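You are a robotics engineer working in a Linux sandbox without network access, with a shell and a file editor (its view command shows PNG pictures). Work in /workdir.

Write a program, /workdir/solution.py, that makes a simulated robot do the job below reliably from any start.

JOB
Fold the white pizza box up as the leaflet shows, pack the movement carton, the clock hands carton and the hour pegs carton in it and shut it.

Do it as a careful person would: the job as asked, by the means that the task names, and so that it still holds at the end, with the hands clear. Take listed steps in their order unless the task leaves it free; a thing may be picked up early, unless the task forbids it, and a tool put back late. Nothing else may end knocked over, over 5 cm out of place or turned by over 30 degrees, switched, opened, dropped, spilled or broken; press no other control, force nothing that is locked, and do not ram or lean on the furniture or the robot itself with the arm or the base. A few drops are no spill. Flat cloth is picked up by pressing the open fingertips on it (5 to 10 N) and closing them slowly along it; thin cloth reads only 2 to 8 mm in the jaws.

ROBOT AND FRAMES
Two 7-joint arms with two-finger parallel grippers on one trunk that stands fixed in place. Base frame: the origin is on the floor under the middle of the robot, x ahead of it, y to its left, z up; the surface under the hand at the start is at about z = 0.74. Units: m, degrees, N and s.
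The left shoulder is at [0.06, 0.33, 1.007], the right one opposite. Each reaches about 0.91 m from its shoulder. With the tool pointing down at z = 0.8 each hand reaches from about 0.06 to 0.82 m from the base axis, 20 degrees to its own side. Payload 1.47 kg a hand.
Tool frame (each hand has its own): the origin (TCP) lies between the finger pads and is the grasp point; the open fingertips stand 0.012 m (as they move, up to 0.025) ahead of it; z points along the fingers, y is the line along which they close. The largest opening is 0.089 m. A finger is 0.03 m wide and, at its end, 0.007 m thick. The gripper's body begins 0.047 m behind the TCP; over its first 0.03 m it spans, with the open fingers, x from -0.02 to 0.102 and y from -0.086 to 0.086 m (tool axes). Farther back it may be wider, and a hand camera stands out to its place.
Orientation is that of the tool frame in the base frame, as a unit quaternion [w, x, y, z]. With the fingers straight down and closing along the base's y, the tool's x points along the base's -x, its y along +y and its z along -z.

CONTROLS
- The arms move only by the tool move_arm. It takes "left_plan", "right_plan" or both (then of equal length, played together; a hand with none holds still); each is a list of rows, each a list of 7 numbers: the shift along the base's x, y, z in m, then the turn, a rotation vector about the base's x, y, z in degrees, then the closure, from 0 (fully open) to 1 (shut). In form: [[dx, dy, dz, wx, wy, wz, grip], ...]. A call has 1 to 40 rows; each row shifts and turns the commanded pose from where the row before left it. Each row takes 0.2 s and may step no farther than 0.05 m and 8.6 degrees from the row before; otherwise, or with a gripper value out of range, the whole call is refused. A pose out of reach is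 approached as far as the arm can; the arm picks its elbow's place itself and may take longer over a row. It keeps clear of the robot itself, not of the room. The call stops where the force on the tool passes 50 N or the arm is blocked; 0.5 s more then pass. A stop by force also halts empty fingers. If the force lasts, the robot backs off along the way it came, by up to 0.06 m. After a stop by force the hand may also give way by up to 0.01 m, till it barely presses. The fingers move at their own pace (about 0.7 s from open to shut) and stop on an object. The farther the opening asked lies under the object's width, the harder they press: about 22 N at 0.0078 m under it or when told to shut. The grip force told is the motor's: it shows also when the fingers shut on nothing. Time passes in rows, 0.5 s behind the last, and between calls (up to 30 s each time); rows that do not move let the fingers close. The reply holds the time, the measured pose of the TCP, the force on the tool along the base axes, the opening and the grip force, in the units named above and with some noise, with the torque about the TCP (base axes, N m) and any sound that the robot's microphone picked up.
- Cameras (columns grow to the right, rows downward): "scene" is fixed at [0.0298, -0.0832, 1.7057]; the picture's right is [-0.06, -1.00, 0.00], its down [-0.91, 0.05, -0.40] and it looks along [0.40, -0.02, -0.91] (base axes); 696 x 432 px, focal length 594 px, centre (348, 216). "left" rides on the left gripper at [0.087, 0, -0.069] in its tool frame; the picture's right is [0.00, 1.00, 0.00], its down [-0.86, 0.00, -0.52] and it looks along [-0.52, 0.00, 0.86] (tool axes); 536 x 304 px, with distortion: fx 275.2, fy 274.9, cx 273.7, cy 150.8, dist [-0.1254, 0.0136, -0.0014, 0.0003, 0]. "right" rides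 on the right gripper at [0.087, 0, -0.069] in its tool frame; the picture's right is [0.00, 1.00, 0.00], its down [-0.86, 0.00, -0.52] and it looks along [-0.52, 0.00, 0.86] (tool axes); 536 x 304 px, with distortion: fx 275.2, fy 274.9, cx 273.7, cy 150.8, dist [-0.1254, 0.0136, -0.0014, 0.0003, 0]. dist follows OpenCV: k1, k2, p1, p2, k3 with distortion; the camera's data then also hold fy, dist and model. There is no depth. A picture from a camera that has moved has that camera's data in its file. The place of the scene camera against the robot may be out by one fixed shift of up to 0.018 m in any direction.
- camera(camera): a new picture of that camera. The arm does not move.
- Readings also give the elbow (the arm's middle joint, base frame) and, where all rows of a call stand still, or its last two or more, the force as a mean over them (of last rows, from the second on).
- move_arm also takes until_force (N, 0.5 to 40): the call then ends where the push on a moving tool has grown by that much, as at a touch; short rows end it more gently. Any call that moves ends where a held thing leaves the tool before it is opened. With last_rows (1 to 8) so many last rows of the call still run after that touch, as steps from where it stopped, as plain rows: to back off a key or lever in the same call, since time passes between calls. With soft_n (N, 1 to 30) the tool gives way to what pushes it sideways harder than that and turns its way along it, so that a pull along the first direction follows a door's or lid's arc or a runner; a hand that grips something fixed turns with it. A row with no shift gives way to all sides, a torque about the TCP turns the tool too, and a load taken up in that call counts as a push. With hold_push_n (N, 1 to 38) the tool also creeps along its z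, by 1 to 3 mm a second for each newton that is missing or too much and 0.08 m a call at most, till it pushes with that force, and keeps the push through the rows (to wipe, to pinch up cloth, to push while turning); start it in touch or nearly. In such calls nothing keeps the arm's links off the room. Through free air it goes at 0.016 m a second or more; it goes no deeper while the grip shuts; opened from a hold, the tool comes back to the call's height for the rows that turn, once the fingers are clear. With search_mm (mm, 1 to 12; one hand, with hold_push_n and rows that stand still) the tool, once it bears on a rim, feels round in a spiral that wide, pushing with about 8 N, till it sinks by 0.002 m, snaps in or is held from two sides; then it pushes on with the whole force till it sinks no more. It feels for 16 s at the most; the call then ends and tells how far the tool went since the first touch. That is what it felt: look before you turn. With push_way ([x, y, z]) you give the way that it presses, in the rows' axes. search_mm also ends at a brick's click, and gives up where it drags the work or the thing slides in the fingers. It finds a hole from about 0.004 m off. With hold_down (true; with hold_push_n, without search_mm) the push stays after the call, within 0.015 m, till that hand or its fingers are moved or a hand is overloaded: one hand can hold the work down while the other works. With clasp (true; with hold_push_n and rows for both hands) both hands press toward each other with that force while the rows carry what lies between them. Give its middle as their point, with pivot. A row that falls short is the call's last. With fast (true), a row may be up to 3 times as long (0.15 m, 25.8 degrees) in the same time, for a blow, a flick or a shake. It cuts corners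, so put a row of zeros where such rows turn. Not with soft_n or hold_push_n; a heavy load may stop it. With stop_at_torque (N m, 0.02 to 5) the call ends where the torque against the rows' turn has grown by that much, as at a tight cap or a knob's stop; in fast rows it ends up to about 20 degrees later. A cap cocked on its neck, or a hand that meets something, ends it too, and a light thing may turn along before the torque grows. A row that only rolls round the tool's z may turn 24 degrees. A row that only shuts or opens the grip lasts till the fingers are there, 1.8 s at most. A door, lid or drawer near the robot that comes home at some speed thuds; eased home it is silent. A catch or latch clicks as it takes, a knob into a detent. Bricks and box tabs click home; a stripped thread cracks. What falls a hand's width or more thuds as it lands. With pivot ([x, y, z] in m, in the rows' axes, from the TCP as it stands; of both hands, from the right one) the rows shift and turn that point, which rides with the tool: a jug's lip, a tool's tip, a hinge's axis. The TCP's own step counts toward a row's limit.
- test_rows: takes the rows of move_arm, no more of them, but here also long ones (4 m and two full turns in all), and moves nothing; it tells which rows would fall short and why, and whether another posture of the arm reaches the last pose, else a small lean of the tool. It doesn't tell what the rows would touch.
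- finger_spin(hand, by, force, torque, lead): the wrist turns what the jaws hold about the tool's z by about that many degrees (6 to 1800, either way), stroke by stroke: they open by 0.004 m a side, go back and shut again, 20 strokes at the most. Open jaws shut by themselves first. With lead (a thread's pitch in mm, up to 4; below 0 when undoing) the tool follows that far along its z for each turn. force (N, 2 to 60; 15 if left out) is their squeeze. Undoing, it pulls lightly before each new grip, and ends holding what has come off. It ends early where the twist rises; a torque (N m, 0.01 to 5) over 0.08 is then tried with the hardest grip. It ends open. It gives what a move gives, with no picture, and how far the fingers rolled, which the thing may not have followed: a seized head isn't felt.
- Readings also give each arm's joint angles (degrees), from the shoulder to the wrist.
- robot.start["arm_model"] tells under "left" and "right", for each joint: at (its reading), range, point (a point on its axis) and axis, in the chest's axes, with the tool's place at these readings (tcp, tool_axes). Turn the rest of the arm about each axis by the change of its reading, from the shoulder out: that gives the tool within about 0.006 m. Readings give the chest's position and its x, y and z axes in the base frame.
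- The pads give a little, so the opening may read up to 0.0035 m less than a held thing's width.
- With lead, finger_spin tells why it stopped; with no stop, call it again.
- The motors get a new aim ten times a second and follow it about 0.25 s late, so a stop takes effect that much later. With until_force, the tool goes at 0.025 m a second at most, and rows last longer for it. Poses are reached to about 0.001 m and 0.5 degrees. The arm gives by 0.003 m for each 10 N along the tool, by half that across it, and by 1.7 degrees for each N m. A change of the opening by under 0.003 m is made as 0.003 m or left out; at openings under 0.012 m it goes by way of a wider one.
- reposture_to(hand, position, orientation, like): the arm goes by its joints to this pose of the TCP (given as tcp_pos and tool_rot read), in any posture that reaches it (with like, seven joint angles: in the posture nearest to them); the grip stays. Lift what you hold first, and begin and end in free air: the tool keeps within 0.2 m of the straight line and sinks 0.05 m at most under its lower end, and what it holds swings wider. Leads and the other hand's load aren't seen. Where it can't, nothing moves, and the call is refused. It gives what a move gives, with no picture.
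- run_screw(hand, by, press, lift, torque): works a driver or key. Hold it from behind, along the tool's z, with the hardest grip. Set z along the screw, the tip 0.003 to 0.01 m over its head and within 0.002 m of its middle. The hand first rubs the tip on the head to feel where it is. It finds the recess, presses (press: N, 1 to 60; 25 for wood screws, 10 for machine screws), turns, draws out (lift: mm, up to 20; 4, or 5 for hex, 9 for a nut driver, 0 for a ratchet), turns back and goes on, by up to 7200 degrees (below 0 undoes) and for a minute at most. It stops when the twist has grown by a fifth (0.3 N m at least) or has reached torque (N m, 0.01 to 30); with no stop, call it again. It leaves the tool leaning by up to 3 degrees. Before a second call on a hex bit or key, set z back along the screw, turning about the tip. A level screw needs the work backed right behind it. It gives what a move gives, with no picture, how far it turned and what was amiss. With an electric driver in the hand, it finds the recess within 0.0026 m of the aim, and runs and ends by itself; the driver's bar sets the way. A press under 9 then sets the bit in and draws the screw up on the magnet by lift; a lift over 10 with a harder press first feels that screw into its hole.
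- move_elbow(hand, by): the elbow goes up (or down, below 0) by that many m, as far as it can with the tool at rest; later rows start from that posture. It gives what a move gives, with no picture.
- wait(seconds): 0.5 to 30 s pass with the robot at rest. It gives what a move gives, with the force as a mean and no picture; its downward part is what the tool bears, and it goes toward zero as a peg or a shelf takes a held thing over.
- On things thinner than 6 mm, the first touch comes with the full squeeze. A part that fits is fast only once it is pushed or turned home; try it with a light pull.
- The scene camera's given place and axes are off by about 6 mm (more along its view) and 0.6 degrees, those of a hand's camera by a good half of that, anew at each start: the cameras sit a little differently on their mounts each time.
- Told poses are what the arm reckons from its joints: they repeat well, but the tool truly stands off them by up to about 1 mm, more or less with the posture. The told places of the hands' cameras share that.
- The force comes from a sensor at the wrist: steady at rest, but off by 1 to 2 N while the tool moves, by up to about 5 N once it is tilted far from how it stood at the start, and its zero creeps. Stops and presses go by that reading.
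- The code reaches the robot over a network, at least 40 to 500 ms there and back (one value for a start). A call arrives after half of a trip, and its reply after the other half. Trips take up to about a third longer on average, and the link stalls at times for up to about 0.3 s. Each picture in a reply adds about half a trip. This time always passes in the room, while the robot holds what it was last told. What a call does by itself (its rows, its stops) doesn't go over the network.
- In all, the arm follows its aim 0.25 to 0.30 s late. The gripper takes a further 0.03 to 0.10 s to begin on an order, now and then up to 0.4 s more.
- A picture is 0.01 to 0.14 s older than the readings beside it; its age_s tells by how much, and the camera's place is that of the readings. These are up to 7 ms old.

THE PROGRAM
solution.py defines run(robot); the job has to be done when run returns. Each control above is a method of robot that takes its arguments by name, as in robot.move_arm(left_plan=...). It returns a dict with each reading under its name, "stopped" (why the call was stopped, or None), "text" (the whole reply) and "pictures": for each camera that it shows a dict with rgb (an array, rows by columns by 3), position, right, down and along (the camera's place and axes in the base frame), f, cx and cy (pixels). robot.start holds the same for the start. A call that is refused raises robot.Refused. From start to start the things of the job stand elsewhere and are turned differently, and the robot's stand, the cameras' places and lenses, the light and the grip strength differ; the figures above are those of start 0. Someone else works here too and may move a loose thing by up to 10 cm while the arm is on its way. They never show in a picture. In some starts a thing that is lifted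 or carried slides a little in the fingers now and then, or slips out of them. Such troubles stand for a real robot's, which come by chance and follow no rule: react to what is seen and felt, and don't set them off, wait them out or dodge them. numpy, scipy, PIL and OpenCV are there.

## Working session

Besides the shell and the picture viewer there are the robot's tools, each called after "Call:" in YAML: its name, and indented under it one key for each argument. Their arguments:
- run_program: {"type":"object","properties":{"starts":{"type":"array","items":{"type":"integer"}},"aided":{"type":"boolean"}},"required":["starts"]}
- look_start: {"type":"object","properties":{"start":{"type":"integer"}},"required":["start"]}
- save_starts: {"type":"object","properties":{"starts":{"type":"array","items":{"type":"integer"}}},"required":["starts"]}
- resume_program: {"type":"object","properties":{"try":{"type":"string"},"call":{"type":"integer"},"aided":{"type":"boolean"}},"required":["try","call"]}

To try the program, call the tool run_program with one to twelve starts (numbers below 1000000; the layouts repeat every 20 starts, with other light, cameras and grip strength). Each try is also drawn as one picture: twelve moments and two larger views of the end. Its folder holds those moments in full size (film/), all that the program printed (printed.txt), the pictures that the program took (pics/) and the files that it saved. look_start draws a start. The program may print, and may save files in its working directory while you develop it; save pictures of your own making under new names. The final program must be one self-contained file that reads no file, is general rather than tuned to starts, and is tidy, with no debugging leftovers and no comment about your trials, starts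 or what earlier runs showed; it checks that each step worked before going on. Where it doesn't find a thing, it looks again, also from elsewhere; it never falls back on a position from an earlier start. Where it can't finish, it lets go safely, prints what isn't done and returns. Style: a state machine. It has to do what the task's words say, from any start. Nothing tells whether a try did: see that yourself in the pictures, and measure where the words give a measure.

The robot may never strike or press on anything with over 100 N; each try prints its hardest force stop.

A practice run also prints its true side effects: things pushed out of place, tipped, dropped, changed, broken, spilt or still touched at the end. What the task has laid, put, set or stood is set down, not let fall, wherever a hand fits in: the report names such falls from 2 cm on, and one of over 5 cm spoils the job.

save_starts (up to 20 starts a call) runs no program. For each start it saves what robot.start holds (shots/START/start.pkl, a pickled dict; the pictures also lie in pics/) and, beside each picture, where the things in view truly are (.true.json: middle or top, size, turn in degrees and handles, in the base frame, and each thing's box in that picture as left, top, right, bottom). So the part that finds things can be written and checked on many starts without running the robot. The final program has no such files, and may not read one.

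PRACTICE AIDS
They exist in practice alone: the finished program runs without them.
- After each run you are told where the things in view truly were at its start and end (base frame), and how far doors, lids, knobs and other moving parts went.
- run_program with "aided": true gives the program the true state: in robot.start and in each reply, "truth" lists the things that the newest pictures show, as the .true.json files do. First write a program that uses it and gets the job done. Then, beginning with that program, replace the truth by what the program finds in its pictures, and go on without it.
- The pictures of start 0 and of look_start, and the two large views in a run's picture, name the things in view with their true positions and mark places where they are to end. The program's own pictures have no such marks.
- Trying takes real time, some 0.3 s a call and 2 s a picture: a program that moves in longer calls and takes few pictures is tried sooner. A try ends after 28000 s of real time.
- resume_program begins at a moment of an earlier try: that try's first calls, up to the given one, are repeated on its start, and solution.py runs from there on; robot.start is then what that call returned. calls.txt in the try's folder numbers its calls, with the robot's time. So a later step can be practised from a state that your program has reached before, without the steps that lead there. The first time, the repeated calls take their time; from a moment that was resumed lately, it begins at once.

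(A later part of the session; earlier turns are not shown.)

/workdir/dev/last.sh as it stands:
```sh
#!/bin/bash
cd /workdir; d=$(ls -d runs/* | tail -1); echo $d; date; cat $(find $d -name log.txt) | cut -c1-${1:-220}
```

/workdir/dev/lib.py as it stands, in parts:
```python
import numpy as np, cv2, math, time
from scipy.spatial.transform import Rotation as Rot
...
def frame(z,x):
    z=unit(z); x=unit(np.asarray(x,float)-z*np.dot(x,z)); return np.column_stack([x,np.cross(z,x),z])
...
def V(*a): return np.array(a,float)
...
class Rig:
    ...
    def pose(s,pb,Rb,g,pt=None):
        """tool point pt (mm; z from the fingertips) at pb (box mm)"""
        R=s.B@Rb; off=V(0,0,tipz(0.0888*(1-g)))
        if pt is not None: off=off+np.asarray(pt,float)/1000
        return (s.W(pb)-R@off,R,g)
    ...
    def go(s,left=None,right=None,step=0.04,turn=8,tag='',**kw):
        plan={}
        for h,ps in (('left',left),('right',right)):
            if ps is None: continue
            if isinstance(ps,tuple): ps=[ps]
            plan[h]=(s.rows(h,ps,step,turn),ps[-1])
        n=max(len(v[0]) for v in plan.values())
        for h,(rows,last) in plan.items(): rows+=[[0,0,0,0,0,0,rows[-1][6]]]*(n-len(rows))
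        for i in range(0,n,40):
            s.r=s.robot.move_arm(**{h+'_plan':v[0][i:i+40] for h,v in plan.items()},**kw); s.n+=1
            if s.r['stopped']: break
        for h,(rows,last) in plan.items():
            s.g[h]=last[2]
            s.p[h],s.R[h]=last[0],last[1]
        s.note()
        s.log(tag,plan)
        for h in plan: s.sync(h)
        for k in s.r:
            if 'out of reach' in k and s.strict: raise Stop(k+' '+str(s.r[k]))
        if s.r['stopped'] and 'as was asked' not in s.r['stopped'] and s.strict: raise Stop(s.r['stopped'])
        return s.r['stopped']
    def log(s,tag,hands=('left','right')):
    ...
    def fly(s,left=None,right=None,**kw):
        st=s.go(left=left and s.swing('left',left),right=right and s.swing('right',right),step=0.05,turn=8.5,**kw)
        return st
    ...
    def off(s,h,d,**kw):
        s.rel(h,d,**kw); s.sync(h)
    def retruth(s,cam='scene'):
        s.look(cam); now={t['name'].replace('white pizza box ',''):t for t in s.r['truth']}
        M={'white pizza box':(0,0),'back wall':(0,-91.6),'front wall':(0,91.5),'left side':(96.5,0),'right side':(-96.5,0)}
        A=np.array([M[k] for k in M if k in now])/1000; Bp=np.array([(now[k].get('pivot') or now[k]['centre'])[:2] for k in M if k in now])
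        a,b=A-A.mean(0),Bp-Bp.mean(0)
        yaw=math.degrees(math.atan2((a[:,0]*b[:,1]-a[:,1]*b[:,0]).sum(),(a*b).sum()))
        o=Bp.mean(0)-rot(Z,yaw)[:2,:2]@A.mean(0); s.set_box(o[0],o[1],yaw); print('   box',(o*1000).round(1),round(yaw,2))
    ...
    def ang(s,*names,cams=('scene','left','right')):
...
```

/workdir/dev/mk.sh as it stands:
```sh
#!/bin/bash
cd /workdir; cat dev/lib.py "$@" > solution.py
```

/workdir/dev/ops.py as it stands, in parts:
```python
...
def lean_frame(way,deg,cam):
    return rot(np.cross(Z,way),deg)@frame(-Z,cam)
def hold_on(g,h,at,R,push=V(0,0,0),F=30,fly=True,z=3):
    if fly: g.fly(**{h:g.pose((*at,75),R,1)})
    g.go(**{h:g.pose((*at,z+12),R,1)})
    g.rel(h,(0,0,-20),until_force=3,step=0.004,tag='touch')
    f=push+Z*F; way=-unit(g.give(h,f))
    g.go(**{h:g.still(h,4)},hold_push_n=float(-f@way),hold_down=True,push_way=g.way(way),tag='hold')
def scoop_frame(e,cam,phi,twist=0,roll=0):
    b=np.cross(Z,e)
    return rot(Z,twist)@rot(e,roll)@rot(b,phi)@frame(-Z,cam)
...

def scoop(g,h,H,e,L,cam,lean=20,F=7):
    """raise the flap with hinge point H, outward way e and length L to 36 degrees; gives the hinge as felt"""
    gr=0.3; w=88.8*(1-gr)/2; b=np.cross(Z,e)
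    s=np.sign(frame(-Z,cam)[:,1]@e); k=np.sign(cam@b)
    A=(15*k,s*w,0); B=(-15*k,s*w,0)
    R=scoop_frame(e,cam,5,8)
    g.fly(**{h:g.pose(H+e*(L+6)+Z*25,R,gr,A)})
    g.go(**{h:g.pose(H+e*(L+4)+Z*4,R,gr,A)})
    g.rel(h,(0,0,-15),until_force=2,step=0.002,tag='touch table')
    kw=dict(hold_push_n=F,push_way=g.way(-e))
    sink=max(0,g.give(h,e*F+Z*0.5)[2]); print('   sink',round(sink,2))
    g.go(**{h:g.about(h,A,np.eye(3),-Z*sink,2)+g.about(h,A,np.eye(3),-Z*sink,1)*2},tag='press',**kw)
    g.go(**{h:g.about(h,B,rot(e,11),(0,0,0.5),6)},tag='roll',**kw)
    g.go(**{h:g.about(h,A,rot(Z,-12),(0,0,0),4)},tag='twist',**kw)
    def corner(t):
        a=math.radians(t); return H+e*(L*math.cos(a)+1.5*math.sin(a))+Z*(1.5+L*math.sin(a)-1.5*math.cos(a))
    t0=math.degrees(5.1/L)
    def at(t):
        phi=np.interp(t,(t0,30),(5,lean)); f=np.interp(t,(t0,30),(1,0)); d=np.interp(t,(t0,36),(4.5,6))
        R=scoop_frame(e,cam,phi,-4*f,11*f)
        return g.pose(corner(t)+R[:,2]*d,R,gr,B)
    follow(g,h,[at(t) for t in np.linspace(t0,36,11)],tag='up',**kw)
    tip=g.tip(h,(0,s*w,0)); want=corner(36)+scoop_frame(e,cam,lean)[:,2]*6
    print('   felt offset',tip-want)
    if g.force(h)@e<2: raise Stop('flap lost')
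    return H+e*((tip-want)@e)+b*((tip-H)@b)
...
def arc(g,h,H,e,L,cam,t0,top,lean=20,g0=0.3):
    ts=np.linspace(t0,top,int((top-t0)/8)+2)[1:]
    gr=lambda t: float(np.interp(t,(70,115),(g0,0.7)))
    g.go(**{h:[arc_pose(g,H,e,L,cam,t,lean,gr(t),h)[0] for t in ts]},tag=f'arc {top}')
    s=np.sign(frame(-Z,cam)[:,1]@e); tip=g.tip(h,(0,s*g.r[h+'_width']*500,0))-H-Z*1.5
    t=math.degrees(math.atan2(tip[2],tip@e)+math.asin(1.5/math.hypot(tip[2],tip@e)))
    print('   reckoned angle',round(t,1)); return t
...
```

View /workdir/start0/pics/000_scene.png

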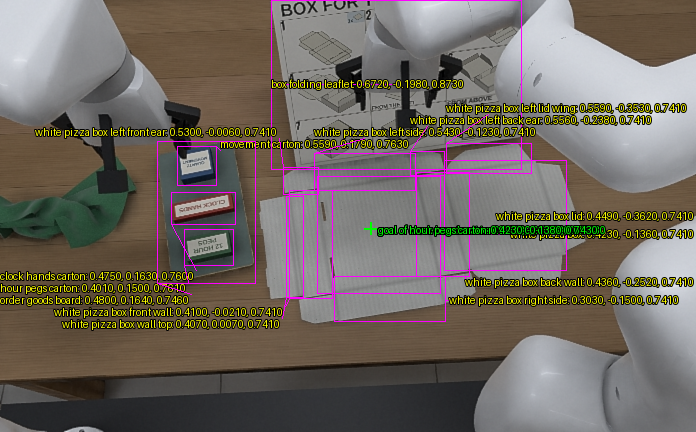

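```bash
cd /workdir; dev/last.sh 200; ls runs/027_start0 runs/027_start0/* | head -80; ls v | head -60
```

```text
runs/027_start0
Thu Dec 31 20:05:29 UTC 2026
[1] look scene  ([0.362, -0.161, 0.741], -175.0, 0) {'ls': 77.1, 'rs': 78.1, 'rfe': -1.1, 'rbe': -1.2}
   box [ 362. -161.] 5.2
[2] 85.5  | r tip[  99.5 -170.9  100. ] err[-0.4 -1.   0. ] rot0.5 F[-0.1  0.3 -0.2] w0.0
[3] 86.5  | l tip[-9.9 10.4 62.1] err[-0.5  2.2 -1.8] rot1.7 F[ 0.5 -0.3 -0.1] w0.0
[4] 88.9  | l tip[ 0.7 48.9 75.3] err[ 0.6 -1.1  0.3] rot0.3 F[-0.3 -0.2 -0.5] w0.0
[5] 89.9  | l tip[ 0.1 50.  15.2] err[ 0.2 -0.1  0.3] rot0.5 F[-0.1 -0.1 -0.3] w0.0
[6] 91.4 touch | l tip[ 0.6 50.5  4. ] err[0.4 0.5 8.8] rot0.1 F[ 0.3 -0.4  0.3] w0.0 STOP touch
[7] 92.8 hold | l tip[ 0.6 50.5  3.3] err[-0.2  0.3 -0.8] rot0.8 F[ 0.6  0.7 14.7] w0.0
[8] 93.9  | r tip[ 129.7 -117.2   79.8] err[ 0.7  1.  -0.2] rot0.3 F[-0.3  0.  -0.4] w0.0
[9] 94.9  | r tip[ 128.8 -118.    19.5] err[-0.1  0.2 -0.5] rot0.4 F[-0.4  0.3 -0.4] w0.0
[10] 98.3 ear | r tip[ 73.  -59.5  20.3] err[-0.3 -0.1  0.3] rot0.5 F[-0.8 -0.3  0.2] w0.0
[11] 101.9 wait | r tip[ 72.7 -60.   20.2] err[-0.3 -0.5 -0.1] rot0.2 F[-0.9 -0.  -0.1] w0.0
   angles {'lbe': 153.8, 'ls': 73.3, 'rs': 78.1, 'rfe': -1.1, 'rbe': -1.1}
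[13] 104.0 back | r tip[  62.4 -102.2   80. ] err[-0.4 -0.5  0. ] rot0.3 F[ 0.   0.1 -0.5] w0.0
   angles {'lbe': 88.2, 'rs': 78.1, 'ls': 73.3, 'rfe': -1.1}
[15] 106.6  | r tip[-127.  -118.3   79.7] err[ 1.2 -0.1 -0.2] rot0.3 F[ 0.6 -0.2 -0.6] w0.0
[16] 107.7  | r tip[-129.2 -117.7   20. ] err[-0.6  0.4 -0. ] rot0.5 F[ 0.9  0.5 -0.4] w0.0
[17] 111.1 ear | r tip[-72.5 -60.   20.4] err[ 0.5 -0.4  0.4] rot0.4 F[-1.3 -1.8  1.8] w0.0
[18] 114.7 wait | r tip[-72.6 -60.   20.4] err[-0.6 -0.5  0.4] rot0.0 F[-1.2 -2.   2. ] w0.0
   angles {'rs': 124.1, 'fw': 0.9, 'rfe': -1.2, 'ls': 73.3, 'lbe': 87.9}
[20] 116.8 back | r tip[ -62.8 -101.7   80.1] err[-0.6 -0.   0.2] rot0.3 F[ 0.4  0.2 -0.8] w0.0
   angles {'fw': 0.8, 'rbe': 3.3, 'rs': 78.5, 'rfe': -1.2, 'ls': 73.3, 'lbe': 87.9}
[22] look scene  ([0.378, -0.149, 0.741], -166.0, 0) {'fw': 0.8, 'rbe': 3.3, 'rs': 78.5, 'rfe': -1.2, 'ls': 73.3, 'lbe': 87.9}
   box [ 377.6 -148.8] 14.15
[23] 118.1  | l tip[-11.8  45.5  74.2] err[-0.2  0.5 -0.6] rot0.7 F[-0.1 -0.1  0.1] w0.0
[24] 119.6  | l tip[ -0.3 199.9 150.9] err[-0.3  0.   0.9] rot0.5 F[ 0.1 -0.   0.3] w0.0
[25] 127.0  | l tip[ 81.6 201.2 150.6] err[1.4 1.1 0.6] rot0.6 F[ 0.1 -0.   0. ] w0.0
[26] 131.3  | r tip[ -0.5 -55.4  74.8] err[-0.5 -0.2 -0.1] rot0.5 F[ 0.1  0.2 -0.9] w0.0
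[27] 132.3  | r tip[  0.2 -54.6  14.5] err[ 0.3  0.3 -0.5] rot0.5 F[-0.3  0.4 -0.3] w0.0
[28] 133.8 touch | r tip[  0.2 -55.    4.5] err[-0.  -0.4 10. ] rot0.1 F[-0.2  0.1  0.5] w0.0 STOP touch
[29] 135.2 hold | r tip[  0.2 -55.2   3.4] err[-0.1 -0.2 -1.1] rot0.5 F[-0.2 -0.6 16.1] w0.0
[30] 136.5  | l tip[128.3 118.7  79.5] err[-0.7  0.5 -0.5] rot0.4 F[-0.1  0.1  0.1] w0.0
[31] 137.7  | l tip[129.3 117.9  20.2] err[ 0.4 -0.3  0.2] rot0.2 F[-0.  -0.2  0.2] w0.0
[32] 141.1 ear | l tip[73.1 59.3 20.1] err[-0.1 -0.2  0.1] rot0.1 F[-0.4 -0.4  0.3] w0.0
[33] 144.7 wait | l tip[73.1 59.6 20.2] err[-0.   0.3  0.1] rot0.1 F[-0.5 -0.1  0.5] w0.0
   angles {'lfe': 155.1, 'ls': 71.9, 'lbe': 87.9, 'fw': 0.8, 'rbe': 3.3, 'rs': 78.4, 'rfe': -1.2}
[35] 146.8 back | l tip[ 63.  101.6  79.8] err[ 0.3 -0.  -0.2] rot0.3 F[-0.2  0.1  0. ] w0.0
   angles {'lfe': 89.0, 'lbe': 87.9, 'rbe': 3.3, 'rs': 78.4, 'ls': 71.9, 'fw': 0.8, 'rfe': -1.2}
[37] 149.1  | l tip[-128.7  118.6   79.6] err[-0.3  0.5 -0.4] rot0.4 F[-0.2 -0.   0.1] w0.0
[38] 150.2  | l tip[-128.7  117.4   20.3] err[ 0.  -0.9  0.3] rot0.5 F[-0.  -0.1  0. ] w0.0
[39] 153.6 ear | l tip[-72.2  59.4  20.3] err[ 0.5 -0.1  0.3] rot0.3 F[0.  0.5 0.2] w0.0
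[40] 157.2 wait | l tip[-72.2  59.5  20.3] err[0.  0.1 0. ] rot0.0 F[0.1 0.2 0.2] w0.0
   angles {'rfe': 153.5, 'rs': 73.4, 'lbe': 87.9, 'fw': 0.8, 'rbe': 3.3, 'ls': 71.9, 'lfe': 89.0}
[42] 159.3 back | l tip[-62.4 101.7  80.4] err[-0.   0.1  0.4] rot0.4 F[-0.2 -0.1  0.3] w0.0
   angles {'rfe': 88.1, 'lbe': 87.9, 'rbe': 3.3, 'fw': 0.8, 'ls': 71.9, 'rs': 73.2, 'lfe': 89.0}
[44] look scene  ([0.377, -0.148, 0.741], -166.0, 0) {'rfe': 88.1, 'lbe': 87.9, 'rbe': 3.3, 'fw': 0.8, 'ls': 71.9, 'rs': 73.2, 'lfe': 89.0}
   box [ 376.6 -148.4] 14.18
[45] look left  ([0.377, -0.148, 0.741], -166.0, 0) {'rfe': 88.0, 'lbe': 87.9, 'rbe': 3.3, 'fw': 0.8, 'ls': 71.9, 'rs': 73.2, 'lfe': 89.0}
runs/027_start0/calls.txt
runs/027_start0/film.png
runs/027_start0/joints.txt
runs/027_start0/log.txt
runs/027_start0/printed.txt
runs/027_start0/solution.py

runs/027_start0:
calls.txt
film
film.png
joints.txt
log.txt
pics
printed.txt
solution.py

runs/027_start0/film:
00_58s.png
01_69s.png
02_84s.png
03_90s.png
04_102s.png
05_104s.png
06_117s.png
07_127s.png
08_141s.png
09_147s.png
10_159s.png
11_160s.png

runs/027_start0/pics:
078_scene.json
078_scene.png
079_scene.json
079_scene.png
093_scene.json
093_scene.png
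095_scene.json
095_scene.png
101_scene.json
101_scene.png
103_scene.json
103_scene.png
104_scene.json
104_scene.png
119_scene.json
119_scene.png
121_scene.json
121_scene.png
127_scene.json
127_scene.png
129_scene.json
129_scene.png
130_scene.json
130_scene.png
131_left.json
131_left.png
a.png
b.png
c.png
```

View /workdir/runs/027_start0/film.png

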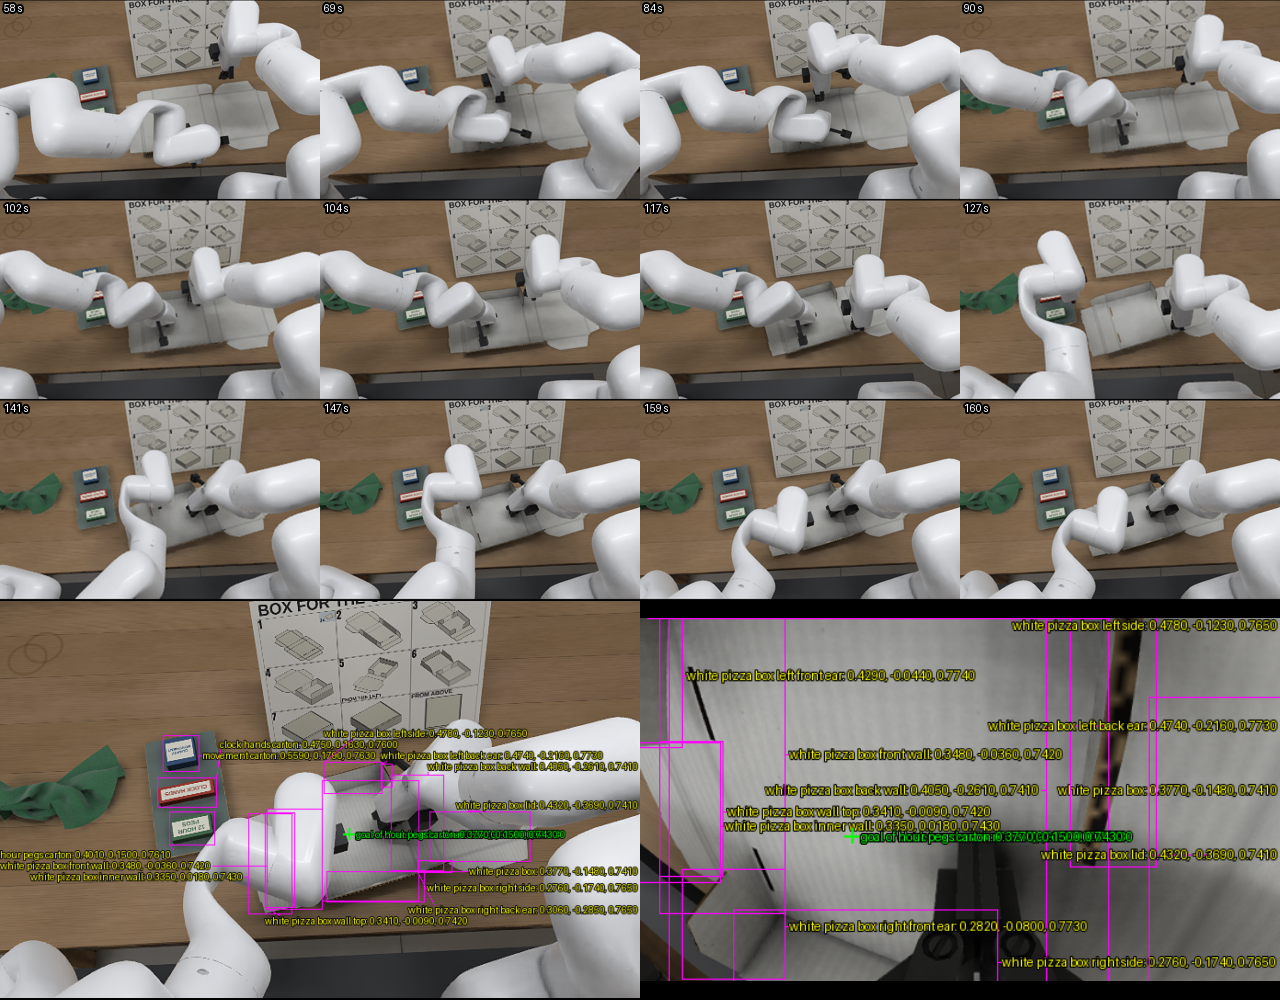

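```bash
cd /workdir; cat runs/027_start0/calls.txt | sed -n 55,110p; cat dev/rect.py; ls pics
```

```text
55 82.6 s wait
56 82.6 s camera
57 83.7 s move_arm
58 83.8 s camera
59 83.9 s camera
60 84.0 s camera
61 85.5 s move_arm
62 86.5 s move_arm
63 88.9 s move_arm
64 89.9 s move_arm
65 91.4 s move_arm
66 92.8 s move_arm
67 93.9 s move_arm
68 94.9 s move_arm
69 98.3 s move_arm
70 101.9 s wait
71 102.0 s camera
72 104.0 s move_arm
73 104.1 s camera
74 106.6 s move_arm
75 107.7 s move_arm
76 111.1 s move_arm
77 114.7 s wait
78 114.7 s camera
79 116.8 s move_arm
80 116.9 s camera
81 117.0 s camera
82 118.1 s move_arm
83 119.6 s move_arm
84 127.0 s move_arm
85 131.3 s move_arm
86 132.3 s move_arm
87 133.8 s move_arm
88 135.2 s move_arm
89 136.5 s move_arm
90 137.7 s move_arm
91 141.1 s move_arm
92 144.7 s wait
93 144.8 s camera
94 146.8 s move_arm
95 146.9 s camera
96 149.1 s move_arm
97 150.2 s move_arm
98 153.6 s move_arm
99 157.2 s wait
100 157.2 s camera
101 159.3 s move_arm
102 159.4 s camera
103 159.5 s camera
104 159.6 s camera
import json,numpy as np,cv2,pickle
def project(cam,P):
    d=P-np.asarray(cam['position'])
    z=d@np.asarray(cam['along']); x=d@np.asarray(cam['right'])/z; y=d@np.asarray(cam['down'])/z
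    if 'dist' in cam:
        k1,k2,p1,p2,k3=cam['dist']; r2=x*x+y*y; g=1+k1*r2+k2*r2*r2+k3*r2**3
        x,y=x*g+2*p1*x*y+p2*(r2+2*x*x), y*g+p1*(r2+2*y*y)+2*p2*x*y
    return np.stack([cam['cx']+cam['f']*x, cam['cy']+cam.get('fy',cam['f'])*y],-1)
def rect(cam,pose,res=0.0005,z=0.743,U=(-0.17,0.17),V=(0.23,-0.39)):
    # picture: columns = -v , rows = -u
    v=np.arange(V[0],V[1],-res); u=np.arange(U[1],U[0],-res)
    vv,uu=np.meshgrid(v,u); a=np.radians(pose[2])
    P=np.stack([pose[0]+uu*np.cos(a)-vv*np.sin(a),pose[1]+uu*np.sin(a)+vv*np.cos(a),uu*0+z],-1)
    m=project(cam,P).astype(np.float32)
    return cv2.remap(cam['rgb'],m[...,0],m[...,1],cv2.INTER_CUBIC)
if __name__=='__main__':
    poses=json.load(open('dev/poses.json'))
    ref=None;acc=[]
    for i in [0,2,4,8,11,17,18,10]:
        s=pickle.load(open(f'shots/{i}/start.pkl','rb'))
        im=rect(s['pictures']['scene'],poses[str(i)])
        g=cv2.cvtColor(im,cv2.COLOR_RGB2LAB).astype(np.float32)
        f=im[...,2].astype(np.float32); f/=f[300:400,300:500].mean()
        fb=cv2.GaussianBlur(f,(0,0),3)
        if ref is None: ref=fb; acc.append(f); continue
        W=np.eye(2,3,dtype=np.float32)
        mask=np.zeros(f.shape,np.uint8); mask[60:,:]=255
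        _,W=cv2.findTransformECC(cv2.GaussianBlur(ref,(0,0),8),cv2.GaussianBlur(fb,(0,0),8),W,cv2.MOTION_TRANSLATION,(3,200,1e-6),mask,1)
        _,W=cv2.findTransformECC(ref,fb,W,cv2.MOTION_AFFINE,(3,200,1e-6),mask,1)
        print(i,W.round(3).tolist())
        acc.append(cv2.warpAffine(f,W,f.shape[::-1],flags=cv2.INTER_LINEAR|cv2.WARP_INVERSE_MAP))
    m=np.median(acc,0)
    out=cv2.cvtColor(np.clip(m*200,0,255).astype(np.uint8),cv2.COLOR_GRAY2BGR)
    cv2.imwrite('v/a.png',out)
```

```bash
cd /workdir; sed -n '/^def main/,$p' runs/026_start0/solution.py; cat runs/026_start0/log.txt | cut -c1-170 | sed -n 1,32p
```

```text
def main(robot):
    g=Rig(robot); g.retruth(); t=78
    hold_on(g,'left',(-10,0),lean_frame(V(-1,0.5,0),20,V(-0.5,-1,0)),-3*X)
    t2=fold(g,'right','left side',V(96.5,15,0),X,49.1,-Y,138)
    g.retruth()
    g.off('left',(0,0,30)); hold_on(g,'left',(0,40),lean_frame(Y,15,X),F=15,fly=True)
    ear(g,'right',1,-1,t2,-Y); ear(g,'right',-1,-1,t,-Y,lean=(X,15))
    g.retruth()
[1] look scene  ([0.362, -0.16, 0.742], -175.0, 0) {'rs': 78.1, 'rfe': -1.1}
   box [ 362. -160.] 5.2
[2] 59.4  | l tip[-10.1  -0.4  74.6] err[-0.  -0.4 -0.4] rot0.4 F[ 0.   0.3 -0.7] w0.0
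[3] 60.4  | l tip[-9.1 -0.1 15.4] err[ 0.8 -0.   0.4] rot0.2 F[ 0.3 -0.  -0.2] w0.0
[4] 62.0 touch | l tip[-10.   -0.7   4.6] err[-0.9 -0.6  9.2] rot0.0 F[-0.3 -0.1  0.2] w0.0 STOP touch
[5] 63.5 hold | l tip[-9.8 -0.9  3.4] err[-0.1  0.3 -1.4] rot1.4 F[-3.5  1.1 25.2] w0.0
[6] 65.2  | r tip[122.2  -4.   27.4] err[-0.7  0.1 -0.3] rot0.3 F[-0.1  0.1 -0.4] w61.9
[7] 66.0  | r tip[121.6  -4.4   7.2] err[ 0.4 -0.3  0.6] rot0.5 F[0.2 0.5 0.1] w61.9
[8] 67.4 touch table | r tip[121.7  -3.8   3.2] err[ 0.1  0.6 11. ] rot0.0 F[-0.1  0.1  0.1] w61.9 STOP touch
   sink 2.12
[9] 68.8 press | r tip[115.8  -4.3   2.7] err[-6.1 -0.5  1.3] rot0.6 F[4.6 0.1 1.1] w63.3
[10] 70.7 roll | r tip[115.1  -4.7   5.1] err[2.2 0.3 1.6] rot0.5 F[ 7.8  2.8 -1.4] w64.1
[11] 72.1 twist | r tip[113.8   1.8   5. ] err[6.4 1.1 1.4] rot0.3 F[ 7.2  1.8 -1.6] w63.6
[12] 74.7 up | r tip[106.9  -1.2  27.5] err[  0.5 -31.1  -2.4] rot2.4 F[ 7.1  0.1 -2.1] w63.6
   felt offset [  1.7 -16.   -1. ]
[13] 78.0 arc 138 | r tip[58.4 -1.  31.3] err[3.2 0.2 3. ] rot0.3 F[ 2.1 -0.1  4.2] w27.2
   reckoned angle 136.7
[14] 82.6 wait | r tip[58.  -1.  30.9] err[1.9 0.2 2.2] rot0.2 F[ 2.2 -0.5  3.8] w27.2
   angles {'ls': 134.2, 'rs': 78.1, 'rfe': -1.1, 'rbe': -1.2}
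[16] 83.7  | r tip[70.4 -0.5 73.2] err[-0.6  0.7 -0.6] rot0.3 F[ 0.3  0.5 -0.4] w26.9
   angles {'ls': 77.1, 'rs': 78.1, 'rfe': -1.1, 'rbe': -1.2}
[18] look scene  ([0.362, -0.161, 0.741], -175.0, 0) {'ls': 77.1, 'rs': 78.1, 'rfe': -1.1, 'rbe': -1.2}
   box [ 362. -161.] 5.2
[19] 84.8  | l tip[-9.2 10.1 12. ] err[-0.2  3.  -4.8] rot1.4 F[ 0.1 -0.  -0.6] w0.0
[20] 88.4  | l tip[-33.7  12.5  73. ] err[-35.7 -29.8  -1.5] rot28.3 F[-1.3 -1.5  1. ] w0.0 STOP stopped in row 16 (right hand): the force on the tool passed its limit at
STOPPED stopped in row 16 (right hand): the force on the tool passed its limit at 59 N (the readings are from after the stop) (hand on the other arm); the commanded pose 
```

```bash
cd /workdir; cat > dev/e3.py <<'EOF'
def chain(t1,t2,t3,rho,out=1.5):
    """point on the inner wall's outer face, (v,z)"""
    a1,a2,a3=np.radians([t1,t1+t2,t1+t2+t3]); D=lambda a:V(0,math.cos(a),math.sin(a))
    return V(0,91.5,1.5)+49*D(a1)+7.1*D(a2)+rho*D(a3)+out*D(a3-np.pi/2)
def main(robot):
    g=Rig(robot); g.retruth()
    g.off('right',(0,0,15)); hold_on(g,'right',(0,-55),lean_frame(-Y,20,X),-3*Y,fly=False)
    g.fly(left=g.pose((0,180,130),frame(-Z,Y),0.3))
    H=scoop(g,'left',V(-15,91.5,0),Y,101.1,X,lean=12)
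    N=('front wall','wall top','inner wall')
    g.ang(*N)
    arc(g,'left',H,Y,99,X,36,65,12); g.ang(*N)
    arc(g,'left',H,Y,99,X,65,95,5); g.ang(*N)
    g.off('left',(0,25,25));g.off('left',(0,0,30)); g.ang(*N)
    R=frame(-Z,X); s=np.sign(R[:,1]@Y); gr=0.2; w=44.4*(1-gr)
    def at(t1,k,rho):
        c=chain(t1,k/2,k/2,rho); ab=t1+k
        return g.pose(c,R,gr,(0,-s*(w+np.interp(ab,(170,190),(7,0))),0))
    g.go(left=g.pose((0,160,130),R,gr,(0,-s*(w+7),0)))
    g.go(left=at(40,10,33))
    g.go(left=[at(t,np.interp(t,(60,100),(10,20)),33) for t in np.linspace(45,100,8)],tag='up'); g.ang(*N)
    for k0,k1 in ((20,45),(45,70),(70,95)):
        g.go(left=[at(100,k,33) for k in np.linspace(k0,k1,5)[1:]],tag=f'knee {k1}'); g.ang(*N)
EOF
dev/mk.sh dev/ops.py dev/e3.py
```

```text
(no output)
```

Call:
resume_program:
  try: "027_start0"
  call: 104
  aided: true

```text
start 0: the program ran to its end; ended at 175 s after 12 calls; force stops 0; side effects: set box is still touched; set box front is still touched; set box inner is still touched; picture: runs/028_start0/film.png
truly, at the start (base frame, m): white pizza box middle [0.423, -0.136, 0.741], turned -174.0 degrees; movement carton middle [0.559, 0.179, 0.763], turned 100.0 degrees; white pizza box inside top [0.423, -0.138, 0.743], turned -174.0 degrees; clock hands carton middle [0.475, 0.163, 0.76], turned 100.0 degrees; hour pegs carton middle [0.401, 0.15, 0.761], turned 100.0 degrees; box folding leaflet middle [0.672, -0.198, 0.873], turned -84.0 degrees; white pizza box left side middle [0.543, -0.123, 0.741], turned to 0.0 degrees (shut 90.0, open 0.0); white pizza box left back ear middle [0.556, -0.238, 0.741], turned to 0.0 degrees (shut 90.0, open 0.0); white pizza box back wall middle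 [0.436, -0.252, 0.741], turned to -0.0 degrees (shut 90.0, open 0.0); white pizza box left front ear middle [0.53, -0.006, 0.741], turned to -0.0 degrees (shut 90.0, open 0.0); order goods board middle [0.48, 0.164, 0.746], turned 100.0 degrees; white pizza box front wall middle [0.41, -0.021, 0.741], turned to -0.0 degrees (shut 90.0, open 0.0); white pizza box left lid wing middle [0.559, -0.353, 0.741], turned to 0.0 degrees (shut 90.0, open 0.0); white pizza box wall top middle [0.407, 0.007, 0.741], turned to -0.0 degrees (shut 90.0, open 0.0); white pizza box lid middle [0.449, -0.362, 0.741], turned to 0.0 degrees (shut 90.0, open 0.0); white pizza box right side middle [0.303, -0.15, 0.741], turned to 0.0 degrees (shut 90.0, open 0.0)
truly, at the end (base frame, m): white pizza box middle [0.376, -0.148, 0.741], turned -166.0 degrees; movement carton middle [0.559, 0.179, 0.763], turned 100.0 degrees; white pizza box inside top [0.376, -0.15, 0.743], turned -166.0 degrees; clock hands carton middle [0.475, 0.163, 0.76], turned 100.0 degrees; white pizza box inner wall middle [0.334, 0.018, 0.745], turned to 2.8 degrees (shut 90.0, open 0.0); white pizza box wall top middle [0.341, -0.008, 0.742], turned to 3.0 degrees (shut 90.0, open 0.0); white pizza box front wall middle [0.348, -0.036, 0.742], turned to 0.7 degrees (shut 90.0, open 0.0); white pizza box back wall middle [0.404, -0.261, 0.741], turned to 0.0 degrees (shut 90.0, open 0.0); white pizza box left back ear middle [0.473, -0.216, 0.773], turned to 87.9 degrees (shut 90.0, open 0.0); white pizza box left front ear middle [0.428, -0.044, 0.774], turned to 89.0 degrees (shut 90.0, open 0.0); white pizza box right front ear middle [0.281, -0.08, 0.773], turned to 88.0 degrees (shut 90.0, open 0.0);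 white pizza box right back ear middle [0.305, -0.285, 0.765], turned to 3.3 degrees (shut 90.0, open 0.0); white pizza box left side middle [0.477, -0.123, 0.765], turned to 71.9 degrees (shut 90.0, open 0.0); white pizza box right side middle [0.276, -0.174, 0.765], turned to 73.2 degrees (shut 90.0, open 0.0); white pizza box lid middle [0.432, -0.369, 0.741], turned to -0.0 degrees (shut 90.0, open 0.0); white pizza box left lid wing middle [0.54, -0.345, 0.742], turned to 0.1 degrees (shut 90.0, open 0.0)
truly, parts that move: white pizza box left side turns from 90 (shut) to 0 (open) degrees: 0 at the start, 0 to 77.1 on the way, 71.9 at the end; white pizza box left back ear turns from 90 (shut) to 0 (open) degrees: 0 at the start, -0.1 to 154.4 on the way, 87.9 at the end; white pizza box back wall turns from 90 (shut) to 0 (open) degrees: -0 at the start, -0 to -0 on the way, 0 at the end; white pizza box left front ear turns from 90 (shut) to 0 (open) degrees: -0 at the start, -0 to 89 on the way, 89 at the end; white pizza box front wall turns from 90 (shut) to 0 (open) degrees: -0 at the start, -0 to 1.2 on the way, 0.7 at the end; white pizza box left lid wing turns from 90 (shut) to 0 (open) degrees: 0 at the start, 0 to 0.1 on the way, 0.1 at the end; white pizza box wall top turns from 90 (shut) to 0 (open) degrees: -0 at the start, -0 to 3 on the way, 3 at the end; white pizza box lid turns from 90 (shut) to 0 (open) degrees: 0 at the start, 0 to 0 on the way, -0 at the end
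```

```bash
cd /workdir; dev/last.sh 190
```

```text
runs/028_start0
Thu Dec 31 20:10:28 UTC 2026
[1] look scene  ([0.377, -0.148, 0.741], -166.0, 0) {'rfe': 88.0, 'lbe': 87.9, 'rbe': 3.3, 'fw': 0.8, 'ls': 71.9, 'rs': 73.2, 'lfe': 89.0}
   box [ 376.6 -148.4] 14.18
[2] 160.6  | r tip[ -3.2 -54.   11.1] err[-0.5  0.4 -0.3] rot0.4 F[ 0.3 -0.1 -0.5] w0.0
[3] 161.4  | r tip[  0.3 -55.7  14.8] err[ 0.2 -0.7 -0.2] rot0.1 F[-0.3  0.2 -1.1] w0.0
[4] 162.9 touch | r tip[  0.6 -55.2   4.3] err[0.3 0.4 9.5] rot0.0 F[0.3 0.2 0.5] w0.0 STOP touch
[5] 164.4 hold | r tip[  0.5 -55.4   3.2] err[-0.4 -0.2 -1.1] rot0.7 F[-0.5 -3.5 30.1] w0.0
[6] 165.6  | l tip[ -0.  180.7 129.8] err[ 0.1  0.8 -0.2] rot0.4 F[-0.   0.2  0.3] w61.9
[7] 168.4  | l tip[  3.5 169.   27.2] err[-0.8 -1.  -0.5] rot0.3 F[-0.2  0.  -0.2] w61.9
[8] 169.3  | l tip[  4.8 168.4   7.1] err[0.6 0.4 0.4] rot0.3 F[-0.1  0.2 -0.1] w61.9
[9] 170.7 touch table | l tip[  4.5 168.2   3.3] err[-0.2 -0.1 11.2] rot0.1 F[-0.1  0.1  0.6] w61.9 STOP touch
   sink 0
[10] 172.2 press | l tip[  4.5 164.8   3.1] err[-0.  -3.7 -0.6] rot0.7 F[-1.8  6.4  3. ] w64.1
[11] 174.0 roll | l tip[  4.8 164.5   5.1] err[-0.7  2.9 -0.3] rot0.5 F[-1.9  6.4  1.9] w63.6
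[12] 175.3 twist | l tip[  1.5 163.2   4.8] err[ 2.3  5.4 -0.5] rot5.6 F[0.1 1.2 0.5] w62.7 STOP stopped in row 4 (left hand): the held thing left the tool; the commanded pose is now the mea
STOPPED stopped in row 4 (left hand): the held thing left the tool; the commanded pose is now the measured one
```

```bash
cd /workdir; python3 - <<'EOF'
import re
s=open('dev/lib.py').read()
old=s[s.index("        for i in range(0,n,40):"):s.index("        for h,(rows,last) in plan.items():\n            s.g[h]=last[2]")]
new='''        i=0
        while i<n:
            s.r=s.robot.move_arm(**{h+'_plan':v[0][i:i+40] for h,v in plan.items()},**kw); s.n+=1
            if s.r['stopped'] and 'left the tool' in s.r['stopped']:
                s.log(tag+' (left)',plan)
                i+=int(re.search(r'row (\\d+)',s.r['stopped']).group(1)); s.r['stopped']=None; continue
            if s.r['stopped']: break
            i+=40
'''
s=s.replace(old,new).replace("import numpy as np, cv2, math, time","import numpy as np, cv2, math, time, re")
open('dev/lib.py','w').write(s)
s=open('dev/ops.py').read()
s=s.replace("def scoop(g,h,H,e,L,cam,lean=20,F=7):","def scoop(g,h,H,e,L,cam,lean=20,F=7,l0=5):").replace("R=scoop_frame(e,cam,5,8)","R=scoop_frame(e,cam,l0,8)").replace("(t0,30),(5,lean)","(t0,30),(l0,lean)")
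open('dev/ops.py','w').write(s)
s=open('dev/e3.py').read()
s=s.replace("X,lean=12)","X,lean=12,l0=8)")
open('dev/e3.py','w').write(s)
EOF
dev/mk.sh dev/ops.py dev/e3.py
```

```text
(no output)
```

Call:
resume_program:
  try: "027_start0"
  call: 104
  aided: true

```text
start 0: the program ran to its end; ended at 192 s after 31 calls; force stops 0; side effects: set box is still touched; picture: runs/029_start0/film.png
truly, at the start (base frame, m): white pizza box middle [0.423, -0.136, 0.741], turned -174.0 degrees; movement carton middle [0.559, 0.179, 0.763], turned 100.0 degrees; white pizza box inside top [0.423, -0.138, 0.743], turned -174.0 degrees; clock hands carton middle [0.475, 0.163, 0.76], turned 100.0 degrees; hour pegs carton middle [0.401, 0.15, 0.761], turned 100.0 degrees; box folding leaflet middle [0.672, -0.198, 0.873], turned -84.0 degrees; white pizza box left side middle [0.543, -0.123, 0.741], turned to 0.0 degrees (shut 90.0, open 0.0); white pizza box left back ear middle [0.556, -0.238, 0.741], turned to 0.0 degrees (shut 90.0, open 0.0); white pizza box back wall middle [0.436, -0.252, 0.741], turned to -0.0 degrees (shut 90.0, open 0.0); white pizza box left front ear middle [0.53, -0.006, 0.741], turned to -0.0 degrees (shut 90.0, open 0.0); order goods board middle [0.48, 0.164, 0.746], turned 100.0 degrees; white pizza box front wall middle [0.41, -0.021, 0.741], turned to -0.0 degrees (shut 90.0, open 0.0); white pizza box left lid wing middle [0.559, -0.353, 0.741], turned to 0.0 degrees (shut 90.0, open 0.0); white pizza box wall top middle [0.407, 0.007, 0.741], turned to -0.0 degrees (shut 90.0, open 0.0); white pizza box lid middle [0.449, -0.362, 0.741], turned to 0.0 degrees (shut 90.0, open 0.0); white pizza box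 right side middle [0.303, -0.15, 0.741], turned to 0.0 degrees (shut 90.0, open 0.0)
truly, at the end (base frame, m): white pizza box middle [0.376, -0.148, 0.741], turned -166.0 degrees; movement carton middle [0.559, 0.179, 0.763], turned 100.0 degrees; white pizza box inside top [0.376, -0.15, 0.743], turned -166.0 degrees; clock hands carton middle [0.475, 0.163, 0.76], turned 100.0 degrees; hour pegs carton middle [0.401, 0.15, 0.761], turned 100.0 degrees; white pizza box front wall middle [0.349, -0.041, 0.757], turned to 39.0 degrees (shut 90.0, open 0.0); white pizza box back wall middle [0.404, -0.261, 0.741], turned to 0.0 degrees (shut 90.0, open 0.0); white pizza box wall top middle [0.344, -0.02, 0.775], turned to 0.6 degrees (shut 90.0, open 0.0); white pizza box inner wall middle [0.339, 0.001, 0.792], turned to 0.8 degrees (shut 90.0, open 0.0); white pizza box right front ear middle [0.281, -0.08, 0.773], turned to 88.0 degrees (shut 90.0, open 0.0); white pizza box left back ear middle [0.473, -0.215, 0.773], turned to 87.9 degrees (shut 90.0, open 0.0); white pizza box left front ear middle [0.428, -0.043, 0.774], turned to 89.0 degrees (shut 90.0, open 0.0); white pizza box right back ear middle [0.305, -0.285, 0.765], turned to 3.3 degrees (shut 90.0, open 0.0); white pizza box left side middle [0.477, -0.123, 0.765], turned to 71.9 degrees (shut 90.0, open 0.0); white pizza box right side middle [0.276, -0.173, 0.765], turned to 73.2 degrees (shut 90.0, open 0.0); white pizza box lid middle [0.431, -0.368, 0.741], turned to -0.0 degrees (shut 90.0, open 0.0)
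truly, parts that move: white pizza box left side turns from 90 (shut) to 0 (open) degrees: 0 at the start, 0 to 71.9 on the way, 71.9 at the end; white pizza box left back ear turns from 90 (shut) to 0 (open) degrees: 0 at the start, 0 to 87.9 on the way, 87.9 at the end; white pizza box back wall turns from 90 (shut) to 0 (open) degrees: -0 at the start, -0 to -0 on the way, 0 at the end; white pizza box left front ear turns from 90 (shut) to 0 (open) degrees: -0 at the start, -0 to 90.4 on the way, 89 at the end; white pizza box front wall turns from 90 (shut) to 0 (open) degrees: -0 at the start, -0 to 89.5 on the way, 39 at the end; white pizza box left lid wing turns from 90 (shut) to 0 (open) degrees: 0 at the start, 0 to 0.1 on the way, 0.1 at the end; white pizza box wall top turns from 90 (shut) to 0 (open) degrees: -0 at the start, -0 to 10 on the way, 0.6 at the end; white pizza box lid turns from 90 (shut) to 0 (open) degrees: 0 at the start, 0 to 0 on the way, -0 at the end
```

```bash
cd /workdir; dev/last.sh 190 | tail -n +9
```

```text
[6] 165.6  | l tip[ -0.  180.  129.4] err[-0.1 -0.  -0.6] rot0.2 F[0.  0.  0.2] w61.9
[7] 168.4  | l tip[  3.8 170.3  29.8] err[-0.4  0.1  0.5] rot0.3 F[-0.1 -0.1 -0.3] w61.9
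[8] 169.3  | l tip[  5.3 167.8   8.1] err[ 1.3 -0.5 -0.2] rot0.5 F[-0.2  0.   0. ] w61.9
[9] 170.7 touch table | l tip[  4.3 168.2   5. ] err[-1.   0.4 11.9] rot0.2 F[-0.2  0.   0.4] w61.9 STOP touch
   sink 0
[10] 172.1 press | l tip[  4.5 164.5   4.7] err[ 0.2 -4.  -0.8] rot0.6 F[-2.3  7.4  4.4] w64.4
[11] 173.9 roll | l tip[  5.4 164.4   6.5] err[-0.7  3.2  0. ] rot0.1 F[-1.6  7.5  1.2] w64.1
[12] 175.3 twist | l tip[ -1.  162.7   6.7] err[-0.5  5.4 -0.6] rot0.4 F[-3.   6.9  2.1] w64.1
[13] 178.0 up | l tip[  1.4 143.5  59.9] err[31.4  0.4 -0.3] rot1.6 F[ 0.7  2.3 -0.9] w62.4
   felt offset [16.5  1.2  0.5]
   angles {'iw': 8.8, 'wt': 10.0, 'fw': 26.2, 'lbe': 87.9, 'lfe': 89.0, 'rfe': 88.0, 'rbe': 3.3, 'ls': 71.9, 'rs': 73.2}
[15] 179.5 arc 65 | l tip[  1.9 100.9  89. ] err[ 0.4  0.2 -0.8] rot0.2 F[-0.2  1.9  0.5] w62.4
   reckoned angle 65.4
   angles {'iw': 8.8, 'wt': 9.8, 'lbe': 87.9, 'fw': 57.0, 'lfe': 89.0, 'rfe': 88.0, 'rbe': 3.3, 'ls': 71.9, 'rs': 73.2}
[17] 181.1 arc 95 | l tip[ 0.7 64.1 91.6] err[-0.5  1.  -0.2] rot0.2 F[-0.6  1.7 -0.4] w42.3
   reckoned angle 95.8
   angles {'iw': 6.1, 'wt': 7.0, 'lbe': 87.9, 'fw': 89.5, 'lfe': 90.4, 'rfe': 90.0, 'rbe': 3.3, 'ls': 71.9, 'rs': 73.2}
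[19] 182.0  | l tip[  0.5  88.2 116.3] err[-0.4  0.1 -0.8] rot0.3 F[-1.  -0.  -0.2] w42.0
[20] 182.9  | l tip[  1.1  88.8 146.9] err[0.6 0.6 0.6] rot0.2 F[-0.1  0.3  0. ] w42.0
   angles {'lbe': 87.9, 'rbe': 3.3, 'ls': 71.9, 'rs': 73.2, 'iw': 0.9, 'wt': 0.8, 'fw': 42.1, 'lfe': 89.0, 'rfe': 88.0}
[22] 184.4  | l tip[  0.3 203.  130.2] err[0.3 0.5 0.2] rot0.2 F[-0.6 -0.4  0.1] w71.1
[23] 185.4  | l tip[ -0.4 198.4  62.1] err[-0.4 -0.6 -0.2] rot0.5 F[0.  0.  0.2] w71.1
[24] 187.6 up | l tip[  0.6 107.9  86.1] err[0.6 0.1 0.4] rot0.4 F[-0.4  0.2  0.1] w71.1
   angles {'iw': 0.8, 'wt': 0.6, 'lbe': 87.9, 'fw': 39.0, 'lfe': 89.0, 'rfe': 88.0, 'rbe': 3.3, 'ls': 71.9, 'rs': 73.2}
[26] 189.2 knee 45 | l tip[-0.8 96.  75.6] err[-0.8  0.5 -0.3] rot0.2 F[-0.3 -0.   0.2] w71.1
   angles {'wt': 0.6, 'iw': 0.8, 'fw': 39.0, 'lbe': 87.9, 'rfe': 88.0, 'lfe': 89.0, 'rbe': 3.3, 'ls': 71.9, 'rs': 73.2}
[28] 190.8 knee 70 | l tip[ 0.8 88.1 62.4] err[ 0.7 -0.2  0.4] rot0.3 F[-0.4 -0.2  0.4] w71.1
   angles {'wt': 0.6, 'fw': 39.0, 'iw': 0.8, 'lbe': 87.9, 'lfe': 89.0, 'rfe': 88.0, 'rbe': 3.3, 'ls': 71.9, 'rs': 73.2}
[30] 192.3 knee 95 | l tip[-0.8 79.8 46. ] err[-0.7 -0.4 -0.5] rot0.4 F[-0.3 -0.2  0.2] w71.1
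   angles {'fw': 39.0, 'wt': 0.6, 'iw': 0.8, 'rfe': 88.0, 'lbe': 87.9, 'lfe': 89.0, 'rbe': 3.3, 'ls': 71.9, 'rs': 73.2}
```

```bash
cd /workdir; cat > dev/e3.py <<'EOF'
def chain(t1,t2,t3,rho,out=1.5):
    """point on the inner wall's outer face, (v,z)"""
    a1,a2,a3=np.radians([t1,t1+t2,t1+t2+t3]); D=lambda a:V(0,math.cos(a),math.sin(a))
    return V(0,91.5,1.5)+49*D(a1)+7.1*D(a2)+rho*D(a3)+out*D(a3-np.pi/2)
def main(robot):
    g=Rig(robot); g.retruth()
    N=('front wall','wall top','inner wall')
    R=frame(-Z,X); s=np.sign(R[:,1]@Y); gr=0.2; w=44.4*(1-gr)
    def at(t1,k,rho):
        ab=t1+k; c=chain(t1,k/2,k/2,rho) if ab>90 else chain(t1,k/2,k/2,45)-Z*(45-rho)
        return g.pose(c,R,gr,(0,-s*(w+np.interp(ab,(170,190),(7,0))),0))
    g.go(left=g.pose((0,185,130),R,gr,(0,-s*(w+7),0)))
    g.go(left=g.pose((0,185,55),R,gr,(0,-s*(w+7),0)))
    g.go(left=[at(t,np.interp(t,(40,80),(0,16)),33) for t in np.linspace(40,100,9)],tag='up'); g.ang(*N)
    for k0,k1 in ((16,45),(45,70),(70,95),(95,120)):
        g.go(left=[at(100,k,33) for k in np.linspace(k0,k1,5)[1:]],tag=f'knee {k1}'); g.ang(*N)
EOF
dev/mk.sh dev/ops.py dev/e3.py; sed -n 120,128p runs/029_start0/calls.txt
```

```text
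120 179.6 s camera
121 181.1 s move_arm
122 181.2 s camera
123 182.0 s move_arm
124 182.9 s move_arm
125 183.0 s camera
126 184.4 s move_arm
127 185.4 s move_arm
128 187.6 s move_arm
```

Call:
resume_program:
  try: "029_start0"
  call: 125
  aided: true

```text
start 0: the program ran to its end; ended at 194 s after 13 calls; force stops 0; side effects: set box is still touched; set box inner is still touched; picture: runs/030_start0/film.png
truly, at the start (base frame, m): white pizza box middle [0.423, -0.136, 0.741], turned -174.0 degrees; movement carton middle [0.559, 0.179, 0.763], turned 100.0 degrees; white pizza box inside top [0.423, -0.138, 0.743], turned -174.0 degrees; clock hands carton middle [0.475, 0.163, 0.76], turned 100.0 degrees; hour pegs carton middle [0.401, 0.15, 0.761], turned 100.0 degrees; box folding leaflet middle [0.672, -0.198, 0.873], turned -84.0 degrees; white pizza box left side middle [0.543, -0.123, 0.741], turned to 0.0 degrees (shut 90.0, open 0.0); white pizza box left back ear middle [0.556, -0.238, 0.741], turned to 0.0 degrees (shut 90.0, open 0.0); white pizza box back wall middle [0.436, -0.252, 0.741], turned to -0.0 degrees (shut 90.0, open 0.0); white pizza box left front ear middle [0.53, -0.006, 0.741], turned to -0.0 degrees (shut 90.0, open 0.0); order goods board middle [0.48, 0.164, 0.746], turned 100.0 degrees; white pizza box front wall middle [0.41, -0.021, 0.741], turned to -0.0 degrees (shut 90.0, open 0.0); white pizza box left lid wing middle [0.559, -0.353, 0.741], turned to 0.0 degrees (shut 90.0, open 0.0); white pizza box wall top middle [0.407, 0.007, 0.741], turned to -0.0 degrees (shut 90.0, open 0.0); white pizza box lid middle [0.449, -0.362, 0.741], turned to 0.0 degrees (shut 90.0, open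 0.0); white pizza box right side middle [0.303, -0.15, 0.741], turned to 0.0 degrees (shut 90.0, open 0.0)
truly, at the end (base frame, m): white pizza box middle [0.376, -0.148, 0.741], turned -166.0 degrees; movement carton middle [0.559, 0.179, 0.763], turned 100.0 degrees; white pizza box inside top [0.376, -0.15, 0.743], turned -166.0 degrees; clock hands carton middle [0.475, 0.163, 0.76], turned 100.0 degrees; hour pegs carton middle [0.401, 0.15, 0.761], turned 100.0 degrees; white pizza box wall top middle [0.356, -0.07, 0.792], turned to 40.4 degrees (shut 90.0, open 0.0); white pizza box front wall middle [0.355, -0.063, 0.766], turned to 99.4 degrees (shut 90.0, open 0.0); white pizza box inner wall middle [0.362, -0.093, 0.806], turned to 11.7 degrees (shut 90.0, open 0.0); white pizza box back wall middle [0.404, -0.261, 0.741], turned to 0.0 degrees (shut 90.0, open 0.0); white pizza box left back ear middle [0.475, -0.215, 0.774], turned to 87.9 degrees (shut 90.0, open 0.0); white pizza box left front ear middle [0.439, -0.058, 0.773], turned to 122.4 degrees (shut 90.0, open 0.0); white pizza box right front ear middle [0.279, -0.101, 0.772], turned to 129.1 degrees (shut 90.0, open 0.0); white pizza box right back ear middle [0.304, -0.285, 0.765], turned to 3.3 degrees (shut 90.0, open 0.0); white pizza box right side middle [0.275, -0.174, 0.765], turned to 71.0 degrees (shut 90.0, open 0.0); white pizza box left side middle [0.479, -0.122, 0.764], turned to 68.1 degrees (shut 90.0, open 0.0); white pizza box lid middle [0.431, -0.368, 0.741], turned to -0.0 degrees (shut 90.0, open 0.0)
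truly, parts that move: white pizza box left side turns from 90 (shut) to 0 (open) degrees: 0 at the start, 0 to 71.9 on the way, 68.1 at the end; white pizza box left back ear turns from 90 (shut) to 0 (open) degrees: 0 at the start, 0 to 87.9 on the way, 87.9 at the end; white pizza box back wall turns from 90 (shut) to 0 (open) degrees: -0 at the start, -0 to -0 on the way, 0 at the end; white pizza box left front ear turns from 90 (shut) to 0 (open) degrees: -0 at the start, -0 to 125.6 on the way, 122.4 at the end; white pizza box front wall turns from 90 (shut) to 0 (open) degrees: -0 at the start, -0 to 99.9 on the way, 99.4 at the end; white pizza box left lid wing turns from 90 (shut) to 0 (open) degrees: 0 at the start, 0 to 0.1 on the way, 0.1 at the end; white pizza box wall top turns from 90 (shut) to 0 (open) degrees: -0 at the start, -0 to 40.4 on the way, 40.4 at the end; white pizza box lid turns from 90 (shut) to 0 (open) degrees: 0 at the start, 0 to 0 on the way, -0 at the end
```

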